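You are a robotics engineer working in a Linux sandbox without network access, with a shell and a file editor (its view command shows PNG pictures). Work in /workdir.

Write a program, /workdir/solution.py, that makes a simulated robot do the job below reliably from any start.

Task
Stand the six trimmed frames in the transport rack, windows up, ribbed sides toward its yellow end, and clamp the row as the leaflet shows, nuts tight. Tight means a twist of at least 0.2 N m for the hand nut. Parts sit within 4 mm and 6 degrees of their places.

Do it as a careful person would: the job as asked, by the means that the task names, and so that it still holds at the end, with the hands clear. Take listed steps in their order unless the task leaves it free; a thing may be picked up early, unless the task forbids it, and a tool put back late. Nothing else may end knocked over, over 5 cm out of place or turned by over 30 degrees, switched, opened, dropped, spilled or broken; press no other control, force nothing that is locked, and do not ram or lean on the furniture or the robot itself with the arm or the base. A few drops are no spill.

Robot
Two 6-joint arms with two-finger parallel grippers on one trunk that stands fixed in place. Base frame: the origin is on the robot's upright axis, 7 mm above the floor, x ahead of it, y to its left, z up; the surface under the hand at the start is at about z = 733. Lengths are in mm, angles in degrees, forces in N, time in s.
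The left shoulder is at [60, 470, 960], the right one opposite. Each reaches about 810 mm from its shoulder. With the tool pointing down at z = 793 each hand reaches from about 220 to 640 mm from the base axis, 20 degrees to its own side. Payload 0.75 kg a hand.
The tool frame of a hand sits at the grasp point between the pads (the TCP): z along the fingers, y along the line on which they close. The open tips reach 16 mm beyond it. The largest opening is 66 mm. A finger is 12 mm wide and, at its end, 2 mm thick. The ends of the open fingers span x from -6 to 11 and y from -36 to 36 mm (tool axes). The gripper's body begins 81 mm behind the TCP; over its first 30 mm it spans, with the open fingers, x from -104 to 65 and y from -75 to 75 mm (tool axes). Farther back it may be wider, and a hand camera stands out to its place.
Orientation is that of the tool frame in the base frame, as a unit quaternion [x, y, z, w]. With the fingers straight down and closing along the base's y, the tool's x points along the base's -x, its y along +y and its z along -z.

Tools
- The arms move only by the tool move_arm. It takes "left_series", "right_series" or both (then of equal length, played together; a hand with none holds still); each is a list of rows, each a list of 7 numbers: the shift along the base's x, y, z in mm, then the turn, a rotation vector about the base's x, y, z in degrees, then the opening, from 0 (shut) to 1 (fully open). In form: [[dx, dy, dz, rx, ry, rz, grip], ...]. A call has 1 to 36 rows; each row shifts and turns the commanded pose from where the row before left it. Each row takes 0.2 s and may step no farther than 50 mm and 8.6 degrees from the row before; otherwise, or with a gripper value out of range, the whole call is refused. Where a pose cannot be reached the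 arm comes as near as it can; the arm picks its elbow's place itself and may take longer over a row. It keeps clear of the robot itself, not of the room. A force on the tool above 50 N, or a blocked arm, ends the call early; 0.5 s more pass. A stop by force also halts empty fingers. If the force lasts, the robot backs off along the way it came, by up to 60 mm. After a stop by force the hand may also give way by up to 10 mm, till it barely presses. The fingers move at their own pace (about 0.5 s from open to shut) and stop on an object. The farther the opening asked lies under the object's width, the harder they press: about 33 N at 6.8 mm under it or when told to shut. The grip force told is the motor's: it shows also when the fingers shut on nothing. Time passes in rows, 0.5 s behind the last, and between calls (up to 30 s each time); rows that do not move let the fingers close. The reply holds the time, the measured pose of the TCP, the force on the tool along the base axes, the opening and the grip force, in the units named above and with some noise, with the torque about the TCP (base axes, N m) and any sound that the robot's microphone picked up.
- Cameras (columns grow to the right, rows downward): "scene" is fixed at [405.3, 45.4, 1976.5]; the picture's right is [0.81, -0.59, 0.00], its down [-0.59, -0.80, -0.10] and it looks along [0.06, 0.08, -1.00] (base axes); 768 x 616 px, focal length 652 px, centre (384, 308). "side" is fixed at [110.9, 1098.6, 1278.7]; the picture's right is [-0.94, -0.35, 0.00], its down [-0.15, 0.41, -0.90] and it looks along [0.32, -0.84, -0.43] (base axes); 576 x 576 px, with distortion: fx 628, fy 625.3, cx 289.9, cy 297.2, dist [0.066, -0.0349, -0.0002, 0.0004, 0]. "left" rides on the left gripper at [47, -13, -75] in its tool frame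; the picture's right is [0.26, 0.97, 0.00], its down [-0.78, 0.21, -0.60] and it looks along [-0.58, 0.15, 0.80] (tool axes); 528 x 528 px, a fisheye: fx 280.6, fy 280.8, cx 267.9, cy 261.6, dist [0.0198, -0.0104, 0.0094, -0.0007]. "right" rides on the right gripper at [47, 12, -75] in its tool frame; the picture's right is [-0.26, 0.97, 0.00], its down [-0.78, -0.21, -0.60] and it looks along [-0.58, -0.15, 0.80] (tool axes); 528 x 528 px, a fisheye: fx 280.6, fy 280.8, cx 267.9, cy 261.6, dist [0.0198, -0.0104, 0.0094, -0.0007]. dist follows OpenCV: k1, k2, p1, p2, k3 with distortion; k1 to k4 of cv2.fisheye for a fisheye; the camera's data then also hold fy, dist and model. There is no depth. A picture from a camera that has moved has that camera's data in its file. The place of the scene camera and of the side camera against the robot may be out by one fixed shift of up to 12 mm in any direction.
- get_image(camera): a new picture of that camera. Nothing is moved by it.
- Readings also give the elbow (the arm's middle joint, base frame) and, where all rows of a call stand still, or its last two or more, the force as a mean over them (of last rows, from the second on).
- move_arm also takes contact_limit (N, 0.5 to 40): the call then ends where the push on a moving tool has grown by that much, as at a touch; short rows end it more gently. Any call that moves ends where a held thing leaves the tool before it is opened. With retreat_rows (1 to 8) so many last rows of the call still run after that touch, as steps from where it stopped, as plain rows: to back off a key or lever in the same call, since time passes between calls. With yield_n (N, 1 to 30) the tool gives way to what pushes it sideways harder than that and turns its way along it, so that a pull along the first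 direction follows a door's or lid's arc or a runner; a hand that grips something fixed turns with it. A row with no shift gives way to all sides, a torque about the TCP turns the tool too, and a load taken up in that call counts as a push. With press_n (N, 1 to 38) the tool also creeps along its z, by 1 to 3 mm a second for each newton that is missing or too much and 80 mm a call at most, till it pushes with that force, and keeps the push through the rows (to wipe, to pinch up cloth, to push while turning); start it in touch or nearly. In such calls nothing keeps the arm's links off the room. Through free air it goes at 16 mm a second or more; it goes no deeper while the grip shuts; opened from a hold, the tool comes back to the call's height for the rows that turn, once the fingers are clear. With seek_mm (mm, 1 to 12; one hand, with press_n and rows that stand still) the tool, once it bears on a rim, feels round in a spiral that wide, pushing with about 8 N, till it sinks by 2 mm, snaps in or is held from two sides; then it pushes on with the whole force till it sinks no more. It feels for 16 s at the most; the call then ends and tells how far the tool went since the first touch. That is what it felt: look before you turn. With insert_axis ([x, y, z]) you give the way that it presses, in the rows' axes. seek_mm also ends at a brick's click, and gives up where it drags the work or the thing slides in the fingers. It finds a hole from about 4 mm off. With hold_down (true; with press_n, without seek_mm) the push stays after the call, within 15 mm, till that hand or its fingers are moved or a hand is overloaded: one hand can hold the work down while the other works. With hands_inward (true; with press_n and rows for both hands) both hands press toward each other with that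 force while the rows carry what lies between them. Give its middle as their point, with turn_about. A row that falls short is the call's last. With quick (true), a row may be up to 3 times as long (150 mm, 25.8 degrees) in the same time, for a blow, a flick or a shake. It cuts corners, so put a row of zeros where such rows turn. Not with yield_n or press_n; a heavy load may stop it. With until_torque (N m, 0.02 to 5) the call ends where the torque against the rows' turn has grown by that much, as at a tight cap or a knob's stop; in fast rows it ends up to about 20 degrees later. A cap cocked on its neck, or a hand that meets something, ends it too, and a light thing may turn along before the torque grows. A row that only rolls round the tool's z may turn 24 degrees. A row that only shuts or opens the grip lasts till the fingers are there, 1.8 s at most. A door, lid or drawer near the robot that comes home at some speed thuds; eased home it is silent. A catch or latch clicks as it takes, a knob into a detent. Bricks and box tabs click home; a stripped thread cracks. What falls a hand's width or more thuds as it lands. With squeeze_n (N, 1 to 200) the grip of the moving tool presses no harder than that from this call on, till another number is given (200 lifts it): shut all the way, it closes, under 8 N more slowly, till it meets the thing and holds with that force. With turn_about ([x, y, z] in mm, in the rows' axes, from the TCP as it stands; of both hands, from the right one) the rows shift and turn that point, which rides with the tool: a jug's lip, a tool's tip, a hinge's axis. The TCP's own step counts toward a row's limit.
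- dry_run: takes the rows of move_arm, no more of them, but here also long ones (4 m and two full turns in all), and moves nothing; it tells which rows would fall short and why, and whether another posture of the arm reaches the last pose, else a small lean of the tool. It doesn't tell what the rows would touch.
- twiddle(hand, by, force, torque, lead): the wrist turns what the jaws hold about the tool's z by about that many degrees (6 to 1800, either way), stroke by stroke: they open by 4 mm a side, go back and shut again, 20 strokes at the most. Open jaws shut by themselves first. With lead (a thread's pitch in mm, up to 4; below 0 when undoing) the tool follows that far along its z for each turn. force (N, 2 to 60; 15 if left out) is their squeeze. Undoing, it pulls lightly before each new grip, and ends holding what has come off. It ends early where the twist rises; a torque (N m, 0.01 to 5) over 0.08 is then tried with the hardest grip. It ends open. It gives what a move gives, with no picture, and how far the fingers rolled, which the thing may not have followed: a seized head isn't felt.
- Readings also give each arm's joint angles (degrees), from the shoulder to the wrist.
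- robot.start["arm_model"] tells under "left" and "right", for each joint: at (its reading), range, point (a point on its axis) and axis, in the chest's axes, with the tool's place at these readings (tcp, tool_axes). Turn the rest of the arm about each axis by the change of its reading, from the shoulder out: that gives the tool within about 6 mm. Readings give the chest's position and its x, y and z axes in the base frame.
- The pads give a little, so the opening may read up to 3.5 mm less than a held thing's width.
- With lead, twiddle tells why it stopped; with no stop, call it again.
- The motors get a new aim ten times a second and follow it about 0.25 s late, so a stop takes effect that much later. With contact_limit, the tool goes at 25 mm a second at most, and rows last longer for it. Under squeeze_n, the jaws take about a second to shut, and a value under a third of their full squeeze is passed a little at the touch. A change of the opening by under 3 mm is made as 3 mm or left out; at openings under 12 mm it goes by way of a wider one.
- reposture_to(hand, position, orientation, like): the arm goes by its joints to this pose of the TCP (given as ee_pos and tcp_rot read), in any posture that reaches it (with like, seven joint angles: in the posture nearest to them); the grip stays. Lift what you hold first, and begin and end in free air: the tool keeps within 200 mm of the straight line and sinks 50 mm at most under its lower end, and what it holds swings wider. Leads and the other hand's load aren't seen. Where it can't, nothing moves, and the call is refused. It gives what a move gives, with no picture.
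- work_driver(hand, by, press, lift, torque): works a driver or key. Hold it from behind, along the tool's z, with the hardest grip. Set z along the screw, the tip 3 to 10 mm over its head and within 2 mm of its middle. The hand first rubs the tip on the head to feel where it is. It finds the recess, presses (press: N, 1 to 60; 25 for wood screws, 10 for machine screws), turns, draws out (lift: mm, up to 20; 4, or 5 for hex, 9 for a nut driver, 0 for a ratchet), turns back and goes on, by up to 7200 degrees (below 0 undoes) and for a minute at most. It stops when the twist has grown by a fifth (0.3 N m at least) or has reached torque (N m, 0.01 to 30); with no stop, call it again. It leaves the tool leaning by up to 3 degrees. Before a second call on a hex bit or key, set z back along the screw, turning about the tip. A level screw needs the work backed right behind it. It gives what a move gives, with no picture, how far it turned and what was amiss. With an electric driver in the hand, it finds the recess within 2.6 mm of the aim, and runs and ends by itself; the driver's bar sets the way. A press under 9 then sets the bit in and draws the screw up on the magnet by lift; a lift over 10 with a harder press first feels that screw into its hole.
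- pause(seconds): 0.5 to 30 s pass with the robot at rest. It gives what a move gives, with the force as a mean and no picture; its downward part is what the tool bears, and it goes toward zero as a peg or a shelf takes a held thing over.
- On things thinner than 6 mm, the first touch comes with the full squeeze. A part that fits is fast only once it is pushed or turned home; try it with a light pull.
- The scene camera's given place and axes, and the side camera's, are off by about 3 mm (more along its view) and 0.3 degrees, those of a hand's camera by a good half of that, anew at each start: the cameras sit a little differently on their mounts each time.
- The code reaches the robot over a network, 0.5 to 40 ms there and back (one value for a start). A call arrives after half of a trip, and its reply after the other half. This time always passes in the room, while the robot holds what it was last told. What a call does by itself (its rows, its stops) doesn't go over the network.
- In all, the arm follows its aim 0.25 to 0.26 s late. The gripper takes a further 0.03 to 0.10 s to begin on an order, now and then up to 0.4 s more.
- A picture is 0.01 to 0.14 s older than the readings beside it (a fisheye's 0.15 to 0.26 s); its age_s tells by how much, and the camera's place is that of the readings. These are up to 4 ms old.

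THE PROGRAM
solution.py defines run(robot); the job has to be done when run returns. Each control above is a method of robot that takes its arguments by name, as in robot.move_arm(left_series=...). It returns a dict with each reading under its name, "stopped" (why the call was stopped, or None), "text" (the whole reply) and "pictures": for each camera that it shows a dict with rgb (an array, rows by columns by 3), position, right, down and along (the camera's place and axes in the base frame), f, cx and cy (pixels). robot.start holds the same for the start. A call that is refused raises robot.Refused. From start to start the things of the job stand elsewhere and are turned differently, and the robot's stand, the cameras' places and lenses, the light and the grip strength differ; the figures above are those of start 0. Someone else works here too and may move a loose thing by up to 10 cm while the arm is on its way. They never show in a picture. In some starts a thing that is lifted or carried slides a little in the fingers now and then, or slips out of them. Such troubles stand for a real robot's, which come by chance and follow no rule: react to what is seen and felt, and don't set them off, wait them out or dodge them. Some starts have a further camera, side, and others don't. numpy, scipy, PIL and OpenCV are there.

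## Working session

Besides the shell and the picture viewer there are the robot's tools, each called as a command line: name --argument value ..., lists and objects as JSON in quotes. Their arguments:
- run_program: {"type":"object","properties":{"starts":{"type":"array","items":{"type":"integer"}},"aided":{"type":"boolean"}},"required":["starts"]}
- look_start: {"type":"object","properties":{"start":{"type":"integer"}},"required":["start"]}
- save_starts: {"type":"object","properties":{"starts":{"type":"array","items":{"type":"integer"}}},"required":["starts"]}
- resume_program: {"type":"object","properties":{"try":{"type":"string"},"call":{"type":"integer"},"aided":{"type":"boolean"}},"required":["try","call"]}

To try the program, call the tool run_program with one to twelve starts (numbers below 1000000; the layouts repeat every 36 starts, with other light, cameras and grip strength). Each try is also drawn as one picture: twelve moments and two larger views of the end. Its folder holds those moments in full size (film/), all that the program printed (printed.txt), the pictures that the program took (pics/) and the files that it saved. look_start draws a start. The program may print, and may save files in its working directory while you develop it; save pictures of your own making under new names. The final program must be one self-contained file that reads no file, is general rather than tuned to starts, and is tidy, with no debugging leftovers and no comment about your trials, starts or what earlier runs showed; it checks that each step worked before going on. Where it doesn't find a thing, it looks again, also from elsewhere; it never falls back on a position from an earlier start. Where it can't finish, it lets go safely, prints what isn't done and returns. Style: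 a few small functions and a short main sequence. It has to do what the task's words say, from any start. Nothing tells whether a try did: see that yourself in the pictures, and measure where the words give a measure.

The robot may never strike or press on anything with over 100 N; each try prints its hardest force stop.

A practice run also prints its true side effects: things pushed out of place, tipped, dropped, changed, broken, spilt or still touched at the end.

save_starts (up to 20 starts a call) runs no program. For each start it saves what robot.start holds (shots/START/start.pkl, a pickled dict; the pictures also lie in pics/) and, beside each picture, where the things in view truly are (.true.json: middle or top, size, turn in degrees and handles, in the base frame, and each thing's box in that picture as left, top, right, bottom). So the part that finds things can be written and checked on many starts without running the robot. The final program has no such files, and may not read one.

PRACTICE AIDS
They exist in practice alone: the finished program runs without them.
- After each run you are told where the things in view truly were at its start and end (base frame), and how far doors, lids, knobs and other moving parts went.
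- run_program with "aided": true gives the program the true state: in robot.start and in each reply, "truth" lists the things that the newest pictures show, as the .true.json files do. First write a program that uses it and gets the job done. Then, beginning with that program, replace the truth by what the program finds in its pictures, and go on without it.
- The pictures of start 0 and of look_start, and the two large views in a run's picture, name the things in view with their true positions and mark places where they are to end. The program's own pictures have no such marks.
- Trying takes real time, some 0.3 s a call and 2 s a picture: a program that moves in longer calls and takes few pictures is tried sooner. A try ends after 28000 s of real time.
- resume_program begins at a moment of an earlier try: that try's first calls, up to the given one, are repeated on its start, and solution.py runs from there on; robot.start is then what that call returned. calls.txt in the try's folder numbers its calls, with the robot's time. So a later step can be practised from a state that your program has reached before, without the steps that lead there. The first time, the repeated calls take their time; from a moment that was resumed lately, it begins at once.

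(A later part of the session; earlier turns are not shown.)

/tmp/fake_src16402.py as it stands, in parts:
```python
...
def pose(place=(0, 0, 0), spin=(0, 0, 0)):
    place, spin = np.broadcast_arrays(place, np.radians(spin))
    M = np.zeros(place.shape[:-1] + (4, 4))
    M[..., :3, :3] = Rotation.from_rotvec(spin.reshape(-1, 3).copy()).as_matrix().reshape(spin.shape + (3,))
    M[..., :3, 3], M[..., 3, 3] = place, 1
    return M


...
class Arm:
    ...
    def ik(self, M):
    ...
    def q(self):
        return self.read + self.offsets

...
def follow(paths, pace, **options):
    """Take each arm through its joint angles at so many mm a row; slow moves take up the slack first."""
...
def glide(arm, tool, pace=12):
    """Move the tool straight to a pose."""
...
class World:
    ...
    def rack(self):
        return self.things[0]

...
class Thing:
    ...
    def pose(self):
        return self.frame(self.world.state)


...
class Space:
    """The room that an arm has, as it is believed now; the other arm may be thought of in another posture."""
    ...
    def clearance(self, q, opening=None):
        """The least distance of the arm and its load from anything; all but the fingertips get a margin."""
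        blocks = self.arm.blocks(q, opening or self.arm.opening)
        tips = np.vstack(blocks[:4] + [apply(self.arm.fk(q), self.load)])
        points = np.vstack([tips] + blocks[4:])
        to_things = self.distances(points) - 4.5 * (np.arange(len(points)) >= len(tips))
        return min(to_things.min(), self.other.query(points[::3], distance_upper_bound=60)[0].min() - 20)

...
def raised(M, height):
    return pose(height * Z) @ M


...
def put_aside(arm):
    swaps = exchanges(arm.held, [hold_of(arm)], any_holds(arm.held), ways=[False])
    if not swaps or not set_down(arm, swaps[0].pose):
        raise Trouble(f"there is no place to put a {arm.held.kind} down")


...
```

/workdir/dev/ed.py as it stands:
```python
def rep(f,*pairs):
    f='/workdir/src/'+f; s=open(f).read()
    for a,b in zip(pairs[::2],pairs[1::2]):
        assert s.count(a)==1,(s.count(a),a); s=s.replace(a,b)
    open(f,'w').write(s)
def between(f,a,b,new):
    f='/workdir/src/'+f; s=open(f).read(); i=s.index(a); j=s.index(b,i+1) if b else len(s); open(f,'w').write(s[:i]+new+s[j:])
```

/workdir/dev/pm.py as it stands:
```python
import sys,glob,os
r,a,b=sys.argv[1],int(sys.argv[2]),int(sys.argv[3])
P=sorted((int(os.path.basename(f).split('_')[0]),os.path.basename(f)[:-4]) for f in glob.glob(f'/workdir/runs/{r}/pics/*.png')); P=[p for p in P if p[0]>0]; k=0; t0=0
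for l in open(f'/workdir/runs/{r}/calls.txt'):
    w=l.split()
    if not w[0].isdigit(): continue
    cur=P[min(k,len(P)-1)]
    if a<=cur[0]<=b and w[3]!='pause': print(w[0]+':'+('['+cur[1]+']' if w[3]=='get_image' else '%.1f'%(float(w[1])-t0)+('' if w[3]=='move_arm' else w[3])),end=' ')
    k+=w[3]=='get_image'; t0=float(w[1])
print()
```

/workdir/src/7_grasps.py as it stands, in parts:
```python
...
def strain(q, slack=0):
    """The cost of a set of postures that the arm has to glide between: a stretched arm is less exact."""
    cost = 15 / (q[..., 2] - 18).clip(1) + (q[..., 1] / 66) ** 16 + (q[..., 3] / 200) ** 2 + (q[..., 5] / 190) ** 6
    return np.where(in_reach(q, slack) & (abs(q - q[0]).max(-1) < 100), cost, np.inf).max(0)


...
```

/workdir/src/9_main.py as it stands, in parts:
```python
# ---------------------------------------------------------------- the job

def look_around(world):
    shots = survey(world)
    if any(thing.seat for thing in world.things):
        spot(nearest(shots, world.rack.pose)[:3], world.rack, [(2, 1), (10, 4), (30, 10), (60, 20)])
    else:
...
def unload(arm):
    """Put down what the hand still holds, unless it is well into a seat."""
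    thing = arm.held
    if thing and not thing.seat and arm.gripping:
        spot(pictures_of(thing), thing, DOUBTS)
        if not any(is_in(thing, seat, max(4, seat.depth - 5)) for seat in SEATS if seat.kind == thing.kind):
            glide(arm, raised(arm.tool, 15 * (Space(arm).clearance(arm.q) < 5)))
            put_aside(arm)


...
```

```bash
cd /workdir; cat src/5_find.py; cat src/hook.py src/exp3.py
```

```text
# ---------------------------------------------------------------- finding the things

AWAY = np.array([-45., -20, 100, 0, 90, 0])
LOOKOUTS = [((330, 560), (330, 480), -60), ((470, 620), (470, 560), 0), ((490, 540), (490, 500), 40),
            ((470, 460), (470, 440), 80), ((490, 380), (490, 380), 120), ((470, 300), (470, 320), 60),
            ((320, 380), (330, 340), -40), ((330, 200), (460, 0), -100), ((400, 130), (460, 20), 0),
            ((520, 210), (540, 60), 120)]


def lookout(arm, eye, target, roll):
    """A posture in which the camera looks down on the table from above all things."""
    table, side = place_of(arm.world.table), np.array([1, -arm.side, 1])
    postures = aimed(arm, table + side * (*eye, 400) + RNG.normal(size=(400, 3)) * 8, table + side * (*target, 0))
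    postures = sorted(postures[in_reach(postures)], key=lambda q: abs(q[5] - roll))
    high = (q for q in postures if all(np.vstack(arm.blocks(on_way, 66)[:-1])[:, 2].min() > table[2] + 290
                                       for on_way in np.linspace(arm.q, q, 10)[1:]))
    return next(high, arm.q)


def survey(world):
    """Pictures of the whole table: by the scene camera, then by both hands as they sweep over it."""
    follow({arm: [np.r_[arm.q[0], AWAY[1:]], AWAY] for arm in world.arms}, 50)
    shots = [Shot(world)]
    for views in zip(LOOKOUTS, LOOKOUTS[::-1]):
        follow({arm: [lookout(arm, *view)] for arm, view in zip(world.arms, views)}, 60)
        for arm in world.arms:
            arm.learn()
            shots.append(Shot(world, arm))
    return shots


def paints_in(shot):
    """The paint of each pixel; WALL where the view is not clear."""
    def looks(rgb):
        return np.concatenate([6 * unit(rgb + 8), np.log(norm(rgb, axis=-1, keepdims=True) + 20)], -1)

    table = table_colour(shot)
    samples = np.vstack([table / 2, table, COLOURS[BLACK:STEEL]])
    return cKDTree(looks(samples)).query(looks(shot.rgb))[1].clip(TABLE) * shot.clear


def table_colour(shot):
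    rgb = np.vstack([shot.rgb[::4, ::4].reshape(-1, 3), shot.world.colours[TABLE]])
    return np.median(rgb[(rgb[:, 0] < .7 * rgb[:, 1]) & (rgb[:, 1] > 45)], axis=0)


class Evidence:
    """For each cell of the space over the table, how well the pictures agree on each paint."""
    LOW, CELL, COUNT = np.array([130, -720, 7]), np.array([5, 5, 14]), np.array([175, 295, 13])

    def __init__(self, shots):
        self.shots, self.world, self.table = shots, shots[0].world, shots[0].world.table
        self.cells = self.LOW + self.CELL * grid(*map(np.arange, self.COUNT))
        votes = np.zeros((len(self.cells), len(COLOURS)), np.float32)
        for shot in shots:
            paints = paints_in(shot)
            column, row = np.int32(shot.pixels(apply(self.table, self.cells)) + .5).clip(0, np.flip(paints.shape) - 1).T
            votes[np.arange(len(votes)), paints[row, column]] += 1
        share = votes / (votes[:, TABLE:].sum(1, keepdims=True) + .05 * len(shots))
        share[:, [BLACK, WHITE, GREY]] += share[:, [GREY, GREY, WHITE]] * [.3, .7, .7]
        self.value = share - np.minimum(4 * share[:, [TABLE]], 1) * (share + .3)
        bare = cv2.erode(np.uint8(share[:, TABLE].reshape(self.COUNT)[..., 0] > .5), None)
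        patches = cv2.findContours(bare, cv2.RETR_EXTERNAL, cv2.CHAIN_APPROX_SIMPLE)[0]
        rims = [patch[:, 0, ::-1] for patch in patches if cv2.contourArea(patch) > 1000]
        if not rims:
            raise Trouble("the table is not to be seen")
        self.rim = self.LOW[:2] + self.CELL[:2] * np.vstack(rims)

    def vacant(self, ruled_out, overhang):
        """For each cell: is it over the work top, and neither over a known thing nor over a place that is ruled out?"""
        plan, top = np.zeros(self.COUNT[:2], np.uint8), np.vstack([self.rim, self.rim + (overhang, 0)])
        known = [apply(thing.pose, thing.shape.corners) for thing in self.world.things if thing.kind != "board"]
        for area in [top] + known + ruled_out:
            corners = np.int32((area[:, :2] - self.LOW[:2]) / self.CELL[:2] + .5)
            cv2.fillConvexPoly(plan, cv2.convexHull(corners[:, ::-1].copy()), int(area is top))
        return np.repeat(plan.ravel(), self.COUNT[2])[:, None]

    def index(self, points):
        steps = np.int32((points - self.LOW) / self.CELL + .5)
        return np.ravel_multi_index(np.moveaxis(steps, -1, 0), self.COUNT, mode="clip")

    def search(self, shape, rest, ruled_out):
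        """Score and pose of the best place for a shape that rests this way: its paint inside it, not around it."""
        value = np.where(self.vacant(ruled_out, 150 if shape is SHAPES["leaflet"] else 15), self.value, -.3)
        pairs, paints = self.probes(shape, rest)
        likely = (self.cells[:, 2] <= pairs[0, :, 2].max() + 1) * value[:, paints[0]].clip(0) ** 3 + 1e-9
        poses = pose(RNG.choice(self.cells, 15000, p=likely / likely.sum()) * (1, 1, 0))
        anchors = RNG.choice(pairs[0, paints == paints[0]], len(poses))
        poses = (poses @ turn(Z, RNG.uniform(0, 360, len(poses))) @ pose(anchors * (-1, -1, 0)))[:, None]
        for used, kept in zip((18, 36, 60, 90, 120, 240, 360, 360, 360), (200, 80, 40, 20, 8, 4, 2, 1, 1)):
            inside, outside = (value[self.index(apply(poses, side[:used])), paints[:used]] for side in pairs)
            scores = (inside - outside / 2).mean(2)
            best = poses[np.arange(len(poses)), scores.argmax(1)][np.argsort(-scores.max(1))[:kept]]
            spread = (np.arange(30) > 0) * 120 / used ** .5
            x, y, angle = RNG.normal(size=(3, kept, 30)) * RNG.random((3, kept, 30)) * spread
            angle = angle * 80 / np.ptp(shape.corners) + 180 * (np.arange(30) > 26)
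            poses = best[:, None] @ pose(np.stack([x, y, 0 * x], -1), angle[..., None] * Z)
        return scores.max(), self.table @ best[0] @ rest

    def probes(self, shape, rest):
        """Pairs of points just inside and just outside the shape, as many across each of its axes, and their paints."""
        corners = apply(rest, shape.corners)
        points = RNG.uniform(corners.min(0), corners.max(0), (20000, 3))
        points[:, 2] = self.cells[self.index(points), 2]
        inside, axes = apply(inv(rest), points), RNG.integers(3, size=len(points))
        outside = inside + np.eye(3)[axes] * RNG.choice([-12, 12], (len(points), 1))
        across = (shape.distance(inside) < 0) & (shape.distance(outside) > 1) & (apply(rest, outside)[:, 2] > 0)
        paints = shape.paint[(abs(inside[:, None] - shape.mid) - shape.half).max(2).argmin(1)]
        paints = np.where(paints == YELLOW, YELLOW, shape.paint[0])
        groups = [np.flatnonzero(across & (paints == paint) & (axes == axis))
                  for paint in np.unique(paints)[::-1] for axis in range(3)]
        some = np.transpose([np.resize(group, 360) for group in groups if len(group)]).ravel()
        return apply(rest, np.array([inside[some], outside[some]])), paints[some]


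def resting(kind, tip=0, height=0):
    """The pose of a thing that is tipped about its x and rests over the table's origin."""
    return pose((height - apply(turn(X, tip), SHAPES[kind].corners)[:, 2].min()) * Z) @ turn(X, tip)


STOCK = {"rack": (1, [(0,)]), "leaflet": (1, [(60,)]), "pad": (2, [(0,)]), "bar": (1, [(0,)]),
         "frame": (6, [(90,), (0,)]), "board": (1, [(0,)]), "tube": (2, [(0, 10), (90,)]), "nut": (2, [(0,)])}
ON_TABLE = np.array([2, 2, 0, 0, 0, 1])


def nearest(shots, M):
    return sorted(shots, key=lambda shot: shot.distance(M))


def leeway(M):
    """How a loose thing may differ from a pose: in all ways unless it lies level."""
    return ON_TABLE + (abs(M[2, :3]).max() < 1 - 1e-9)


def lookalikes(thing):
    """A frame on the table has much the same outline when it faces the other way; only a fall lays it face down."""
    M, world = thing.pose, thing.world
    height = (M - world.table)[2, 3] if thing.kind == "frame" else np.inf
    if M[2, 1] > .9 and height < 81:
        return [M, M @ pose(-14 * Z, 180 * Y)]
    return [M, M @ turn(Y, 180)] if height < 22 and world.setbacks else [M]


def try_out(shots, kind, M):
    """Fit a thing to the edges near a pose; returns a score, the share of edges that fit, and the pose."""
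    world = shots[0].world
    before, world.cov = (world.state.copy(), world.cov), world.cov / 1000
    thing = Thing(world, kind, M, 4 * leeway(M))
    near = nearest(shots, M)[:10]
    hunt(near, [thing])
    fitting = fitting_edges(near, [thing])
    M = world.things.pop().pose
    world.state, world.cov = before
    return (fitting - .4).sum(), fitting.sum() / (len(fitting) + 30), M


def pick_out(evidence, kind, guesses=()):
    """Add the most convincing thing of this kind to the world, if there is one."""
    shape, tried = SHAPES[kind], [try_out(evidence.shots, kind, M) for M in guesses]
    while len(tried) < 5 and max(tried, key=first, default=(0, 0))[1] < .6 - .05 * len(tried):
        ruled_out = [apply(M, shape.corners) for _, share, M in tried[len(guesses):] if share < .2 or len(tried) == 3]
        score, M = max((evidence.search(shape, resting(kind, *way), ruled_out) for way in STOCK[kind][1]), key=first)
        tried.append(try_out(evidence.shots, kind, M) if score > .16 else (-np.inf, 0, M))
    _, share, M = max(tried, key=first)
    if share > .35:
        Thing(evidence.world, kind, M, 4 * leeway(M))


def refit(world, shots):
    for thing in world.things:
        if not thing.seat:
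            thing.doubt(6, 2)
    for shot in nearest(shots, world.rack.pose):
        absorb([shot])


def complete(evidence, kinds, seats=()):
    for kind in kinds:
        for _ in range(STOCK[kind][0] - len(evidence.world.all(kind))):
            pick_out(evidence, kind, [evidence.world.rack.pose @ seat.local for seat in seats if seat.kind == kind])


def find_things(world, shots, kinds, seats=()):
    """Confirm each loose thing where it was or find it anew, and add missing ones, which may be in these seats."""
    evidence = Evidence(shots)
    world.area = Delaunay(evidence.rim)
    for _ in range(2):
        for thing in [thing for thing in world.things[1:] if not thing.seat]:
            world.things.remove(thing)
            pick_out(evidence, thing.kind, lookalikes(thing))
        complete(evidence, kinds, seats)


def get_bearings(world, shots):
    """Calibrate the arms from scratch, first by what the scene camera shows, then by the brighter things."""
    world.things, world.state, world.cov = [], 0 * world.state, world.first_cov.copy()
    world.colours[TABLE] = table_colour(shots[0])
    complete(Evidence(shots[:1]), ["rack", "leaflet", "bar", "pad", "board", "nut"])
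    if not world.all("rack"):
        raise Trouble("the rack is not to be seen")
    spot(shots[:1], world.rack, [(10, 3)] * 3)
    for arm in world.arms:
        own = [shot for shot in nearest(shots, world.rack.pose) if shot.arm is arm]
        hunt(own, world.things)
        for shot in own:
            absorb([shot])
    find_things(world, shots, [kind for kind in STOCK if kind != "frame"])
    world.cov, world.rack_home = world.first_cov.copy(), place_of(world.rack.pose)


import zlib, pickle, time, os, traceback
np.set_printoptions(suppress=True,precision=2,linewidth=200)
NAMES={'transport rack':('rack',(0,0,-95)),'trimmed frame':('frame',(7,0,0)),'foam pad':('pad',(0,0,0)),'spacer tube':('tube',(0,0,0)),'hold-down bar':('bar',(0,0,0)),'hand nut':('nut',(0,0,0)),'peg board':('board',(0,0,-20)),'leaflet':('leaflet',(0,-23.7,0.7))}
class Dev: n=0; calls=0; truth=[]; all={}; t0=time.time(); time=0; rt=0; reply=None; f=None; save=True; tries=0; files={}
def log(*a):
    if Dev.f is None: Dev.f=open('log.txt','w')
    print('[%d %.0fs %.0f/%.0f]'%(Dev.calls,Dev.time,Dev.rt,time.time()-Dev.t0),*a,file=Dev.f,flush=True)
def true_pose(t):
    k,o=NAMES[t['name']]; M=pose(t['centre'])@turn(Z,t.get('yaw',0))@turn(X,t.get('tilt',0))@pose(o)
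    return k,(M@turn(X,60) if k=='leaflet' else M)
class Proxy:
    def __init__(s,r): s.r=r; s.start=r.start; s.Refused=r.Refused; s.see(r.start)
    def see(s,r):
        if r.get('truth') and r.get('pictures'):
            Dev.truth=[t for t in r['truth'] if t['name'] in NAMES and abs(t['centre'][1])<750]
            for t in Dev.truth: Dev.all[t['name'],tuple(t['centre'])]=t
    def __getattr__(s,n):
        f=getattr(s.r,n)
        def g(**k):
            t=time.time(); r=f(**k); Dev.rt+=time.time()-t; Dev.calls+=1; Dev.time=r.get('time',Dev.time); s.see(r)
            if n!='get_image': Dev.reply=r
            extra={k:v for k,v in r.items() if not k.startswith(('left','right','chest')) and k not in('time','text','pictures','truth') and v}
            if set(extra)-{'stops so far'}: log('REPLY',{k:v for k,v in extra.items() if not k.startswith('stopped in')})
            return r
        return g
def rack_truth():
    R=[t for t in Dev.truth if 'rack' in t['name']]
    if R: Dev.rack=R[-1]
    return getattr(Dev,'rack',None)
def terr(thing):
    if not rack_truth(): return None
    R=true_pose(Dev.rack)[1]; D=R@inv(thing.world.rack.pose) if thing.kind!='rack' else pose(); E=D@thing.pose
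    c=[(norm(place_of(M-E)),i,M,t) for i,t in enumerate(Dev.truth) for k,M in [true_pose(t)] if k==thing.kind]
    if not c or min(c)[0]>60: return None
    _,_,M,t=min(c); M=min(M@SYMMETRIES.get(thing.kind,pose()[None]),key=lambda M:gap(M,E)[1]); s=spin_of(E@inv(M))
    if thing.kind in('tube','nut'): s=s-M[:3,2]*(s@M[:3,2])
    return np.r_[(place_of(E@inv(pose(NAMES[t['name']][1])))-t['centre'])@R[:3,:3],s@R[:3,:3]].round(1)
def picture(shot):
    im=cv2.resize((255*(shot.rgb[:,:,::-1]/255)**.7).astype(np.uint8),None,fx=2,fy=2,interpolation=cv2.INTER_CUBIC)
    for o in outlines_of([shot],shot.world.things):
        for p,ok in zip(o.pixels(shot.world.state),o.fitting()):
            x,y=np.round((p+.5)*2-1).astype(int); im[y-1:y+2,x-1:x+2]=(0,255,255) if ok else (255,0,255) if o.thing.kind=='nut' else (0,0,255)
    m=cv2.resize(shot.clear,None,fx=2,fy=2); im[cv2.morphologyEx(m,cv2.MORPH_GRADIENT,np.ones((2,2)))>0]=(255,128,0)
    return im[:1056,:1056] if shot.arm else cv2.resize(im,(1316,1056))
def draw(shots,name): cv2.imwrite(name+'.jpg',np.hstack([picture(s) for s in shots]),[1,88])
_absorb=absorb; _spot=spot
def absorb(shots,focus=()):
    _absorb(shots,focus); Dev.tries+=1
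def spot(shots,thing,doubts,*least):
    Dev.n+=1; name='v%04d_%d'%(Dev.calls,Dev.n%10); w=thing.world; b=thing.pose; Dev.tries=0; rack_truth()
    who=[f.name for f in traceback.extract_stack()[:-1] if f.name in('examine','approach','take','insert','sits','carry','turn_nut','withdraw','look_around')][-1:]
    if Dev.save and Dev.truth:
        r=w.robot; w.robot=None; pickle.dump(dump((w,shots,thing,doubts,Dev.truth,Dev.rack,who)),open(name+'.rec','wb')); w.robot=r
    fit=_spot(shots,thing,doubts,*least)
    if Dev.save and fit<.6 and not Dev.truth: draw(shots,name)
    log('  ',name,*who,''.join(s.arm.name[0] if s.arm else 's' for s in shots),thing.kind,'%.2f'%fit+'+'*(Dev.tries-1),'moved %.1f %.1f'%gap(b,thing.pose),'err',terr(thing))
    return fit
def checkpoint(world,tag=''):
    r=world.robot; world.robot=None; pickle.dump(dump(world),open('ck%d.pkl'%Dev.calls,'wb')); world.robot=r; log('CHECKPOINT',tag)
import io
class Pk(pickle.Pickler):
    def persistent_id(s,o):
        if isinstance(o,Shape): return 'SHAPES[%r]'%[k for k,v in SHAPES.items() if v is o][0]
        if isinstance(o,np.ndarray) and o.size>200000:
            f=os.path.abspath('im%08x.png'%zlib.crc32(o))
            if not os.path.exists(f): cv2.imwrite(f,np.uint8(o.round()))
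            return 'cv2.imread(%r,-1).astype(%r)'%(f,str(o.dtype))
        if isinstance(o,Seat): return 'SEATS[%d]'%[k for k,v in enumerate(SEATS) if v is o][0]
        return o.__name__ if isinstance(o,type) and globals().get(o.__name__) is o and o.__module__==__name__ else None
class Un(pickle.Unpickler):
    def persistent_load(s,n): return eval(n)
def dump(o): b=io.BytesIO(); Pk(b).dump(o); return b.getvalue()
def undump(f):
    o=Un(io.BytesIO(pickle.load(open(f,'rb')))).load()
    if getattr(o,'things',()): o.__dict__.setdefault('rack_home',getattr(o.rack,'found_at',o.rack.pivot))
    return o
import resource
def hd(h,M=None):
    T=h.grasp if M is None else M@h.grasp
    return '%s at%s z%s y%s c%.1f'%(h.arm.name,place_of(h.grasp@pose(9*Z)).round(),T[:3,2].round(1),T[:3,1].round(1),h.cost)
def wrap(name,before=None,after=None):
    f=globals()[name]
    def g(*a,**k):
        if before: before(*a,**k)
        r=f(*a,**k)
        if after: after(r,*a,**k)
        return r
    globals()[name]=g
def rel(thing):
    R=[t for t in Dev.all.values() if 'rack' in t['name']]
    c=[(norm(place_of(M-thing.pose)),i,M,t) for i,t in enumerate(Dev.truth) for k,M in [true_pose(t)] if k==thing.kind]
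    R=[t for t in Dev.truth if 'rack' in t['name']] or R
    if R and c: return place_of(inv(true_pose(R[-1])[1])@min(c)[2]).round(1),min(c)[3].get('tilt',0),round(min(c)[3].get('yaw',0)-R[-1]['yaw'],1)
wrap('fill',lambda w,s:checkpoint(w,(s.kind,s.local[0,3].item())),lambda r,w,s:log('FILLED',s.kind,'cpu %d'%time.process_time(),'mem',resource.getrusage(0).ru_maxrss//1000))
wrap('tighten',lambda n:checkpoint(n.world,'tighten'),lambda r,n:log('TIGHT'))
wrap('take',lambda t,h:log('TAKE',t.kind,place_of(t.pose).round(),hd(h,t.pose),h.arm.ik(t.pose@h.grasp).round()),lambda r,t,h:log('  taken open',h.arm.opening,'off',place_of(inv(h.grasp)@h.arm.grasp).round(1),spin_of(inv(h.grasp)@h.arm.grasp).round(1)))
wrap('next_exchanges',None,lambda rs,*a,**k:log('EXCHANGE',*[('air' if r.in_air else 'table',round(float(r.cost),1),place_of(r.pose).round().tolist(),hd(r.old,r.pose),hd(r.new,r.pose)) for r in rs[:1]]))
wrap('insert',lambda a,d,l:log('INSERT',a.name,a.ik(a.world.rack.pose@l@a.grasp).round()))
wrap('poke',None,lambda r,a,M,d:log('  poke %.1f'%r,(place_of(a.held.pose-M)@a.world.rack.pose[:3,:3])[:2].round(1)))
wrap('sits',None,lambda r,t,s,*a:log('  sits',r,place_of(inv(t.world.rack.pose)@t.pose).round(1),'true',*(rel(t) or ())))
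wrap('is_upset',None,lambda r,t:log('  high',r,place_of(inv(t.world.rack.pose)@t.pose).round(1),'true',*(rel(t) or ())))
wrap('turn_nut',None,lambda r,a,n,s,*k:log('  stroke',len(s),len(r)<(len(s)-1)//2,'z %.1f'%(inv(n.world.rack.pose)@n.pose)[2,3],*(rel(n) or ()),'T',*['%d'%(100*x) for x in r]))
wrap('withdraw',lambda a:log('WITHDRAW',a.name,a.held and a.held.kind))
def found(r,w):
    Dev.truth=list(Dev.all.values()); log('FOUND',*['%s%s'%(t.kind[:2],'?' if terr(t) is None else '%d/%d'%(norm(terr(t)[:3]),norm(terr(t)[3:])*(t.kind in('frame','rack')))) for t in w.things])
wrap('look_around',None,found)
wrap('survey',lambda w:(Dev.all.clear(),checkpoint(w,'survey')))
wrap('thread_takes',None,lambda r,a:log('  thread',r,'rise %.1f'%(a.tool-Dev.before)[2,3]))
wrap('glide',lambda a,*k:setattr(Dev,'before',a.tool))
wrap('rub',lambda a,M:log('  rub'))
wrap('try_out',None,lambda r,s,k,M:len(s)<4 and k=='frame' and log('   try %.0f %.2f'%r[:2]))
wrap('slide_rack',lambda w,y:log('SLIDE',y,rack_truth() and Dev.rack['centre']),lambda r,w,y:log('SLID',rack_truth() and (Dev.rack['centre'],Dev.rack['yaw'])))
wrap('rake',lambda t:log('RAKE'))
def late(*a,**k):
    if Dev.time>4800: raise RuntimeError('late')
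wrap('play',late)
def limit(w):
    Dev.looks=getattr(Dev,'looks',0)+1
    if Dev.looks>int(open('/workdir/dev/looks.txt').read()): raise RuntimeError('too many troubles')
wrap('look_around',limit)
def _ti(s,*a): Exception.__init__(s,*a); log('TROUBLE',*a,'@',*[f.name for f in traceback.extract_stack()[:-1] if f.name in globals() and f.name!='run'][-5:])
Trouble.__init__=_ti
def bearings_true(w,shots):
    w.colours[TABLE]=table_colour(shots[0]); th=sorted([true_pose(t) for t in Dev.all.values()],key=lambda p:p[0]!='rack'); R=th[0][1]
    w.state[w.height]=R[2,3]-740; w.rack_home=place_of(R)
    for k,M in th:
        if any(t.kind==k and gap(t.pose,M)[0]<10 for t in w.things): continue
        t=Thing(w,k,M,ON_TABLE)
        for s in SEATS:
            if s.kind==k and is_in(t,s): t.put(M,w.rack,IN_RACK); t.seat=s
            elif s.kind==k=='frame' and gap(M,R@s.local)[0]<30 and os.path.exists('/workdir/dev/fool'): t.put(R@s.local,w.rack,IN_RACK); t.seat=s
    spot(shots[:1],w.rack,[(1,1)])
    for arm in w.arms:
        own=[s for s in nearest(shots,R) if s.arm is arm]; hunt(own,w.things)
        for s in own: absorb([s])
_run=run; _World=World
def run(robot):
  global look_around
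  try:
    cv2.setNumThreads(1); robot=Proxy(robot)
    if robot.start['time']>0 and open('/workdir/dev/resume.txt').read().strip()=='truth': globals()['get_bearings']=bearings_true
    elif robot.start['time']>0:
        f=open('/workdir/dev/resume.txt').read().strip(); w=undump(f); w.robot=robot; Dev.calls=int(f.split('ck')[-1][:-4])
        _World.__new__=staticmethod(lambda c,*a:w if a else object.__new__(c)); _World.__init__=lambda s,r:None
        for a in w.arms: a.note(robot.start)
        if w.things and not os.path.exists('/workdir/dev/resume_look'):
            la=look_around
            def look_around(w): globals()['look_around']=la
    _run(robot)
  except RuntimeError: pass
  except Exception: log(traceback.format_exc()); print(traceback.format_exc()[-500:])
  log('END cpu %d'%time.process_time())
```

```bash
cd /workdir; cat dev/fake.py; cat dev/lib.py; nproc; free -g | head -2; grep -h "INSERT" runs/0[3-5]*/log.txt | sed 's/.*INSERT//; s/[][]/ /g' | awk '{print int($4/3)*3}' | sort -n | uniq -c | head -12
```

```text
# the whole plan on a kinematic stand-in: finds planning dead ends
exec(open('/workdir/dev/lib.py').read())
class Rb(FR):
    def pause(s,**k): return None
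    def get_image(s,**k): return s.start
def play(series,**k):
    for a,rows in series.items():
        a.world.robot.t+=.2*len(rows)+.5*(1+len(rows)//36); a.read=a.wanted; a.opening=a.jaws or {18:10.2,4:1.8,19:16}.get(a.width,a.width)
def spot(shots,thing,doubts,*l):
    w=thing.world
    if thing.carrier in w.arms: w.state[thing.error]=RNG.normal(size=6)*[.9,.4,.9,.7,.7,.5]
    return 1
def try_out(shots,kind,M): Dev.n+=1; return -Dev.n,1,M
def lower(arm,M,goal): glide(arm,raised(M,max(goal,0))@arm.grasp,4); return max(goal,0)
_tt=thread_takes
def thread_takes(arm): _tt(arm); glide(arm,raised(arm.tool,-4)); return True
_tn=turn_nut
def turn_nut(arm,nut,stroke,home,opening,friction):
    if opening: out.append('T%s%d'%(arm.name[0],len(stroke))); return _tn(arm,nut,stroke,home,opening,friction)
    nut.local[2,3]=187; return [1,1]
_take=take; _fetch=fetch; _route=route
def take(t,h): out.append(h.arm.name[0].upper()+'^'*bool(h.arm.other.held)); _take(t,h)
def fetch(w,s):
    h=_fetch(w,s)
    if s.kind=='bar': out.append('@%d/%d'%(abs((h.grasp@pose(9*Z))[0,3]),gap(h.slant,pose())[1]+.1))
    if h.cost>3: out.append('(%.0f)'%h.cost)
    return h
_lg=let_go
def let_go(arm,M,carrier,sigma):
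    t=arm.held
    if t.kind=='frame' and M[2,1]>.9 and carrier is not arm.other:
        c=[Space(arm,t).clearance(arm.ik(raised(arm.tool,-d)),arm.width+SPARE) for d in (0,8,6,4)]
        if c[1]<-2: out.append('d'+str(np.round(c).astype(int).tolist()))
    _lg(arm,M,carrier,sigma)
_sr=slide_rack
def slide_rack(w,y): x=w.rack.pose[0,3]; _sr(w,y); out.append('<%d:%d>'%(y[0],w.rack.pose[0,3]-x))
def route(a,g):
    t=time.time(); r=_route(a,g)
    if time.time()-t>5: out.append('[%ds,%d]'%(time.time()-t,len(r)))
    return r
if os.environ.get('V'):
    _ho=holds_at
    def hd(h,M): T=M@h.grasp; return '%s at%s z%s q%s c%.1f'%(h.arm.name[0],place_of(h.grasp@pose(9*Z)).round().astype(int),T[:3,2].round(1),h.arm.ik(T).astype(int),h.cost)
    def holds_at(t,M,*a,only=None):
        r=_ho(t,M,*a,only=only); V.append('%s %s %s %d %s'%(t.kind,place_of(M).astype(int),'only' if only else '',len(r),[hd(h,M) for h in sorted(r.values(),key=first)[:2]])); return r
    _be=next_exchanges
    def next_exchanges(*a,**k): rs=_be(*a,**k); r=rs and rs[0]; V.append('EX '+(str(r.in_air)+' %.1f '%r.cost+hd(r.old,r.pose)+' > '+hd(r.new,r.pose) if r else "none")); return rs
V=[]
KINDS=os.environ.get('K','frame pad tube bar nut').split()
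note=Arm.note
for st in eval(sys.argv[1]):
    Arm.note=note; w=fake_world(st); w.rack_home=place_of(w.rack.pose); w.robot=Rb(st); Arm.note=lambda s,r:None; out=[]; t0=time.time(); RNG=np.random.default_rng(int(os.environ.get('SEED',0)))
    for a in w.arms: a.read=a.wanted=AWAY; a.command=a.fk(AWAY); Shot(w,a)
    for seat in SEATS+[None]:
        out.append(' '+(seat.kind[0] if seat else ''))
        V.clear()
        try:
            if not seat:
                for n in w.all('nut')*('nut' in KINDS): tighten(n)
                return_rack(w); out.append(' off%.0f'%norm(w.rack_home-place_of(w.rack.pose)))
                for a in w.arms: travel(a,AWAY)
                continue
            if seat.kind=='frame' and 'nut' in KINDS: clear_behind_rack(w)
            if seat.kind in('bar','nut'): draw_rack_near(w,seat,45 if seat.kind=='bar' else 35)
            if seat.kind in KINDS: fill(w,seat); continue
        except Trouble as e: V and print(*V[:9],sep='\n'); out.append('XXX<%s @%s>'%(e,' '.join(f.name for f in traceback.extract_tb(e.__traceback__)[1:4])))
        if not seat or all(t.seat for t in w.all(seat.kind)): continue
        thing=next((a.held for a in w.arms if a.held),None) or min((t for t in w.all(seat.kind) if not t.seat),key=lambda t:gap(t.pose,w.rack.pose@seat.local)[0])
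        for a in w.arms: a.held=None; a.read=a.wanted=AWAY; a.command=a.fk(AWAY)
        thing.put(w.rack.pose@seat.local,w.rack,IN_RACK); thing.seat=seat
    print(st,''.join(out),'%.0f/%.0f'%(time.time()-t0,w.robot.t),flush=True)
import sys,glob,json,pickle,os
os.environ['OPENBLAS_NUM_THREADS']='1'
src=''.join(open(f).read() for f in sorted(glob.glob('/workdir/src/[1-9]_*.py')))+open('/workdir/src/hook.py').read()
_f='/tmp/fake_src%d.py'%os.getpid(); open(_f,'w').write(src); exec(compile(src,_f,'exec'))
cv2.setNumThreads(1)
def log(*a): pass
Dev.save=False
def load(f):
    if isinstance(f,int): f=sorted(glob.glob(f'/workdir/runs/*_start{f}/survey.pkl'))[-1]
    w,shots,truth=undump(f)
    for s in shots: s.jitter=w.jitter if hasattr(w,'jitter') else w.jitters[0] if hasattr(w,'jitters') else s.jitter; s.rgb=cv2.GaussianBlur(np.float32(s.rgb),(0,0),.7) if not hasattr(s,"clear") else np.float32(s.rgb); s.clear=s.clear_view()
    Dev.truth=truth
    return w,shots,truth
HAVE=sorted({int(f.split('start')[1].split('/')[0]) for f in glob.glob('/workdir/runs/*/survey.pkl')})
class FR:
    def __init__(s,i): s.start=pickle.load(open(f'/workdir/shots/{i%36}/start.pkl','rb')); s.t=0
_load=load
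def load(f):
    w0,shots,truth=_load(f); w=World(FR(0))
    for s in shots:
        s.jitter=w.jitters[0]; s.world=w; s.arm=s.arm and w.arms[w0.arms.index(s.arm)]; s.postures={w.arms[w0.arms.index(a)]:p for a,p in s.postures.items()}
    return w,shots,truth
def fake_world(i):
    w=World(FR(i)); th={}
    for f in glob.glob(f'/workdir/shots/{i}/pics/*.true.json'):
        for t in json.load(open(f))['things']:
            if t['name'] in NAMES and abs(t['centre'][1])<750: th[t['name'],tuple(t['centre'])]=true_pose(t)
    th=sorted(th.values(),key=lambda p:p[0]!='rack'); R=th[0][1]
    w.state[w.height]=R[2,3]-740
    for k,M in th: Thing(w,k,M,[1,1,0,0,0,1])
    w.area=Delaunay(np.vstack([apply(t.pose,t.shape.corners)[:,:2]+d for t in w.things for d in((-15,0),(0,50),(0,-50))]))
    if not w.all('leaflet'):
        R=R@turn(Z,180*(R[1,0]>0)); Thing(w,'leaflet',R@pose((-25,225,0))@resting('leaflet',60),[1,1,0,0,0,1])
    for a in w.arms: a.read=a.wanted=AWAY; a.command=a.fk(AWAY)
    return w
_fw=fake_world; _try_out=try_out
def fake_world(i):
    w=_fw(i); f=f'/workdir/shots/{i}/leaflet.npy'; t=w.all('leaflet')[0]
    if abs(abs((inv(w.rack.pose)@t.pose)[1,3])-225)>.01: return w
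    if not os.path.exists(f):
        class Rb(FR):
            def pause(s,**k): return s.start
            def get_image(s,**k): return s.start
        w.robot=Rb(i); s=Shot(w); w.colours[TABLE]=table_colour(s); w.things.remove(t); _spot([s],w.rack,[(0,0)]); r=max((_try_out([s],'leaflet',pose(RNG.normal(size=3)*(20,25,0)+(50,0,0))@pose(place_of(t.pose))@turn(Z,RNG.normal()*6)@pose(-place_of(t.pose))@t.pose if k>2 else Evidence([s]).search(SHAPES['leaflet'],resting('leaflet',60),[])[1]) for k in range(40)),key=first); print('leaflet',i,r[:2],place_of(inv(w.rack.pose)@r[2])); np.save(f,inv(w.rack.pose)@r[2]); return fake_world(i)
    t.put(w.rack.pose@np.load(f),w,ON_TABLE); return w
def rec(f):
    if not os.path.exists(f): r,n=f.split(':'); f=sorted(glob.glob(f'/workdir/runs/{r[:3]}_start{r[4:]}/v{n}*.rec'))[0]
    w,shots,thing,doubts,Dev.truth,Dev.rack,who=undump(f); return w,shots,thing,doubts,who
def zoom(shot,thing,size=620,gamma=.55,margin=25,dots=True):
    w=shot.world; P=shot.pixels(apply(thing.pose,thing.shape.points)).clip(0,528); c=(P.min(0)+P.max(0))/2; h=np.ptp(P,axis=0).max()/2+margin; k=size/2/h
    A=np.array([[k,0,size/2-k*c[0]],[0,k,size/2-k*c[1]]]); im=cv2.warpAffine((255*(shot.rgb[:,:,::-1]/255)**gamma).astype(np.uint8),A,(size,size),flags=cv2.INTER_CUBIC)
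    for o in outlines_of([shot],w.things) if dots else ():
        for p,ok in zip(o.pixels(w.state),o.fitting()):
            x,y=np.round(A@[*p,1]).astype(int)
            if 1<x<size and 1<y<size: im[y-1:y+2,x-1:x+2]=((0,255,255) if ok else (255,0,255) if thing.kind=='nut' else (0,0,255)) if o.thing is thing else ((255,255,0) if ok else (255,0,128))
    m=cv2.warpAffine(shot.clear,A,(size,size)); im[cv2.morphologyEx(m,cv2.MORPH_GRADIENT,np.ones((2,2)))>0]=(255,128,0)
    return im
def sheet(rows,f='/tmp/m.png'):
    n=max(map(len,rows)); cv2.imwrite(f,np.vstack([np.hstack(r+[0*r[0]]*(n-len(r))) for r in rows]))
def pics_survey(run):
    """world and shots of the first survey of a run, and the truth"""
    st=int(run.split('start')[1]); w=World(FR(0)); F=[f for f in sorted(glob.glob(f'/workdir/runs/{run}/pics/*.png'),key=lambda f:int(os.path.basename(f).split('_')[0])) if not os.path.basename(f).startswith('000')][:21]
    D=[dict(json.load(open(f[:-3]+'json')),rgb=cv2.imread(f)[:,:,::-1]) for f in F]
    def rd(k):
        o={}
        for a,d in zip(w.arms,D[k:k+2]):
            M=pose(d['position'],spin_of(np.transpose([d['right'],d['down'],d['along']])))@inv(a.mount) if k else a.fk(AWAY)
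            o.update({a.name+'_ee_pos':place_of(M),a.name+'_tcp_rot':Rotation.from_matrix(M[:3,:3]).as_quat(),a.name+'_opening':66,a.name+'_ft_torque':[0,0,0]})
        return o
    class Rb:
        k=0
        def pause(s,**k): return rd(s.k and (s.k-1)//2*2+1)
        def get_image(s,camera): s.k+=1; return {'pictures':{camera:D[s.k-1]}}
    w.robot=Rb(); shots=[Shot(w)]+[Shot(w,a) for _ in range(10) for a in w.arms]; th={}
    for f in glob.glob(f'/workdir/shots/{st}/pics/*.true.json'):
        for t in json.load(open(f))['things']:
            if t['name'] in NAMES and abs(t['centre'][1])<750: th[t['name'],tuple(t['centre'])]=t
    Dev.truth=list(th.values())
    return w,shots,Dev.truth
def errs(w): return ' '.join('%s%s'%(t.kind[:2],'?' if terr(t) is None else '%d/%d'%(norm(terr(t)[:3]),norm(terr(t)[3:])*(t.kind in('frame','rack','bar','pad')))) for t in w.things)
2
               total        used        free      shared  buff/cache   available
Mem:               3           0           3           0           0           3
      1 30
      4 33
      4 36
      9 39
     11 42
     13 45
     12 48
     17 51
     15 54
     12 57
      9 60
      9 63
```

```bash
cd /workdir; python3 - <<'E'
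s=open('dev/fake.py').read()
s=s.replace("""    if h.cost>3: out.append('(%.0f)'%h.cost)
""","""    if h.cost>3: out.append('(%.0f)'%h.cost)
    M=w.rack.pose@s.local@h.slant; e=min(h.arm.ik(raised(M,d)@h.grasp)[2] for d in (0,s.depth+10))
    if e<38: out.append('e%d'%e)
""").replace("if c[1]<-2: out.append","if 0: out.append")
open('dev/fake.py','w').write(s)
E
(timeout 560 python3 dev/fake.py "[26,24,8,15,2,9]" > /tmp/f0.txt 2>&1 &) ; SEED=1 timeout 560 python3 dev/fake.py "[26,24,8,15,2,9]" > /tmp/f1.txt 2>&1; sleep 5; cat /tmp/f0.txt /tmp/f1.txt
```

```text
26  fL fLL fL fLL fR fR pLL[8s,5] pR[5s,7] tL tLR^ b<-85:-85>L@0/0 nL nLR Tl41Tr20<77:77> off8 118/1468
24  fR fLR^ fLR fLR fR fR[6s,3] pR[5s,6] pR tL tR b<-20:-20>R@1/0 nL nLR Tr11Tr41 off20 110/1299
8  fL fLR^ fLR^ fLLR^ fR fR pLL[5s,8] pR tL tLR^ b<-35:-35>RR@0/0 nL nLR Tl19Tr22 off35 121/1457
15  fL fLR^ fLR^ fLR^ fR fR pLL pR tL tLR^ b<-55:-55>L@1/0 nL nLR Tl41Tr21<47:47> off8 127/1500
26  fL fLL fL fLL fR fR pLL[10s,7] pR tL tLR^ b<-85:-85>L@0/0 nL nLR Tl41Tr20<77:77> off8 120/1468
24  fR fLR^ fLR fLR^ fR fR pR[6s,8] pR tL tR b<-20:-20>R@0/0 nL nLR Tr11Tr41 off20 105/1282
8  fL fLR^ fLLe33 fLR^ fR fR pLL pR tL tLR^ b<-35:-35>RR@1/0 nL nLR Tl19Tr22 off35 117/1398
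15  fL fLR^ fLR^ fLR^ fR fR pLL pR tL tLR^ b<-55:-55>L@0/0e36 nL nLR Tl41Tr21<47:47> off8 123/1461
```

```bash
cd /workdir/src; PYTHONPATH=../dev python3 - <<'E'
from ed import *
rep('7_grasps.py','''    cost = 15 / (q[..., 2] - 18).clip(1) + (q[..., 1] / 66) ** 16 + (q[..., 3] / 200) ** 2 + (q[..., 5] / 190) ** 6
''','''    elbow = q[..., 2].clip(19)
    cost = 15 / (elbow - 18) + (36 / elbow) ** 12
    cost += (q[..., 1] / 66) ** 16 + (q[..., 3] / 200) ** 2 + (q[..., 5] / 190) ** 6
''')
rep('9_main.py','''            glide(arm, raised(arm.tool, 15 * (Space(arm).clearance(arm.q) < 5)))
            put_aside(arm)
''','''            if Space(arm).clearance(arm.q) < 5:
                follow({arm: [arm.q + SHRUG]}, 12)
            put_aside(arm)
''')
rep('9_main.py','''# ---------------------------------------------------------------- the job

''','''# ---------------------------------------------------------------- the job

SHRUG = np.array([0, -1.7, 0, 0, 1.7, 0])


''')
E
cd ..; python3 dev/pm.py 060_start530 400 760 | tr ' ' '\n' | grep scene | tr '\n' ' '; ls runs/060_start530/pics/*scene.png | xargs -n1 basename | sort -n | tr '\n' ' '; python3 - <<'E'
import glob,cv2,numpy as np,os
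F=sorted(glob.glob('/workdir/runs/060_start530/pics/*scene.png'),key=lambda f:int(os.path.basename(f).split('_')[0]))[2:]
ims=[]
for f in F:
    im=cv2.resize((255*(cv2.imread(f)/255)**.6).astype(np.uint8)[120:420,170:570],(600,450),interpolation=cv2.INTER_CUBIC); cv2.putText(im,os.path.basename(f)[:-4],(4,16),0,.55,(0,255,255),2); ims.append(im)
C=3; ims+=[0*ims[0]]*(-len(ims)%C)
cv2.imwrite('/tmp/m.png',np.vstack([np.hstack(ims[i:i+C]) for i in range(0,len(ims),C)]))
E
```

```text
556:[609_scene] 685:[741_scene] 000_scene.png 006_scene.png 362_scene.png 609_scene.png 741_scene.png 874_scene.png 1070_scene.png 1228_scene.png 1389_scene.png 1540_scene.png 1713_scene.png 
```

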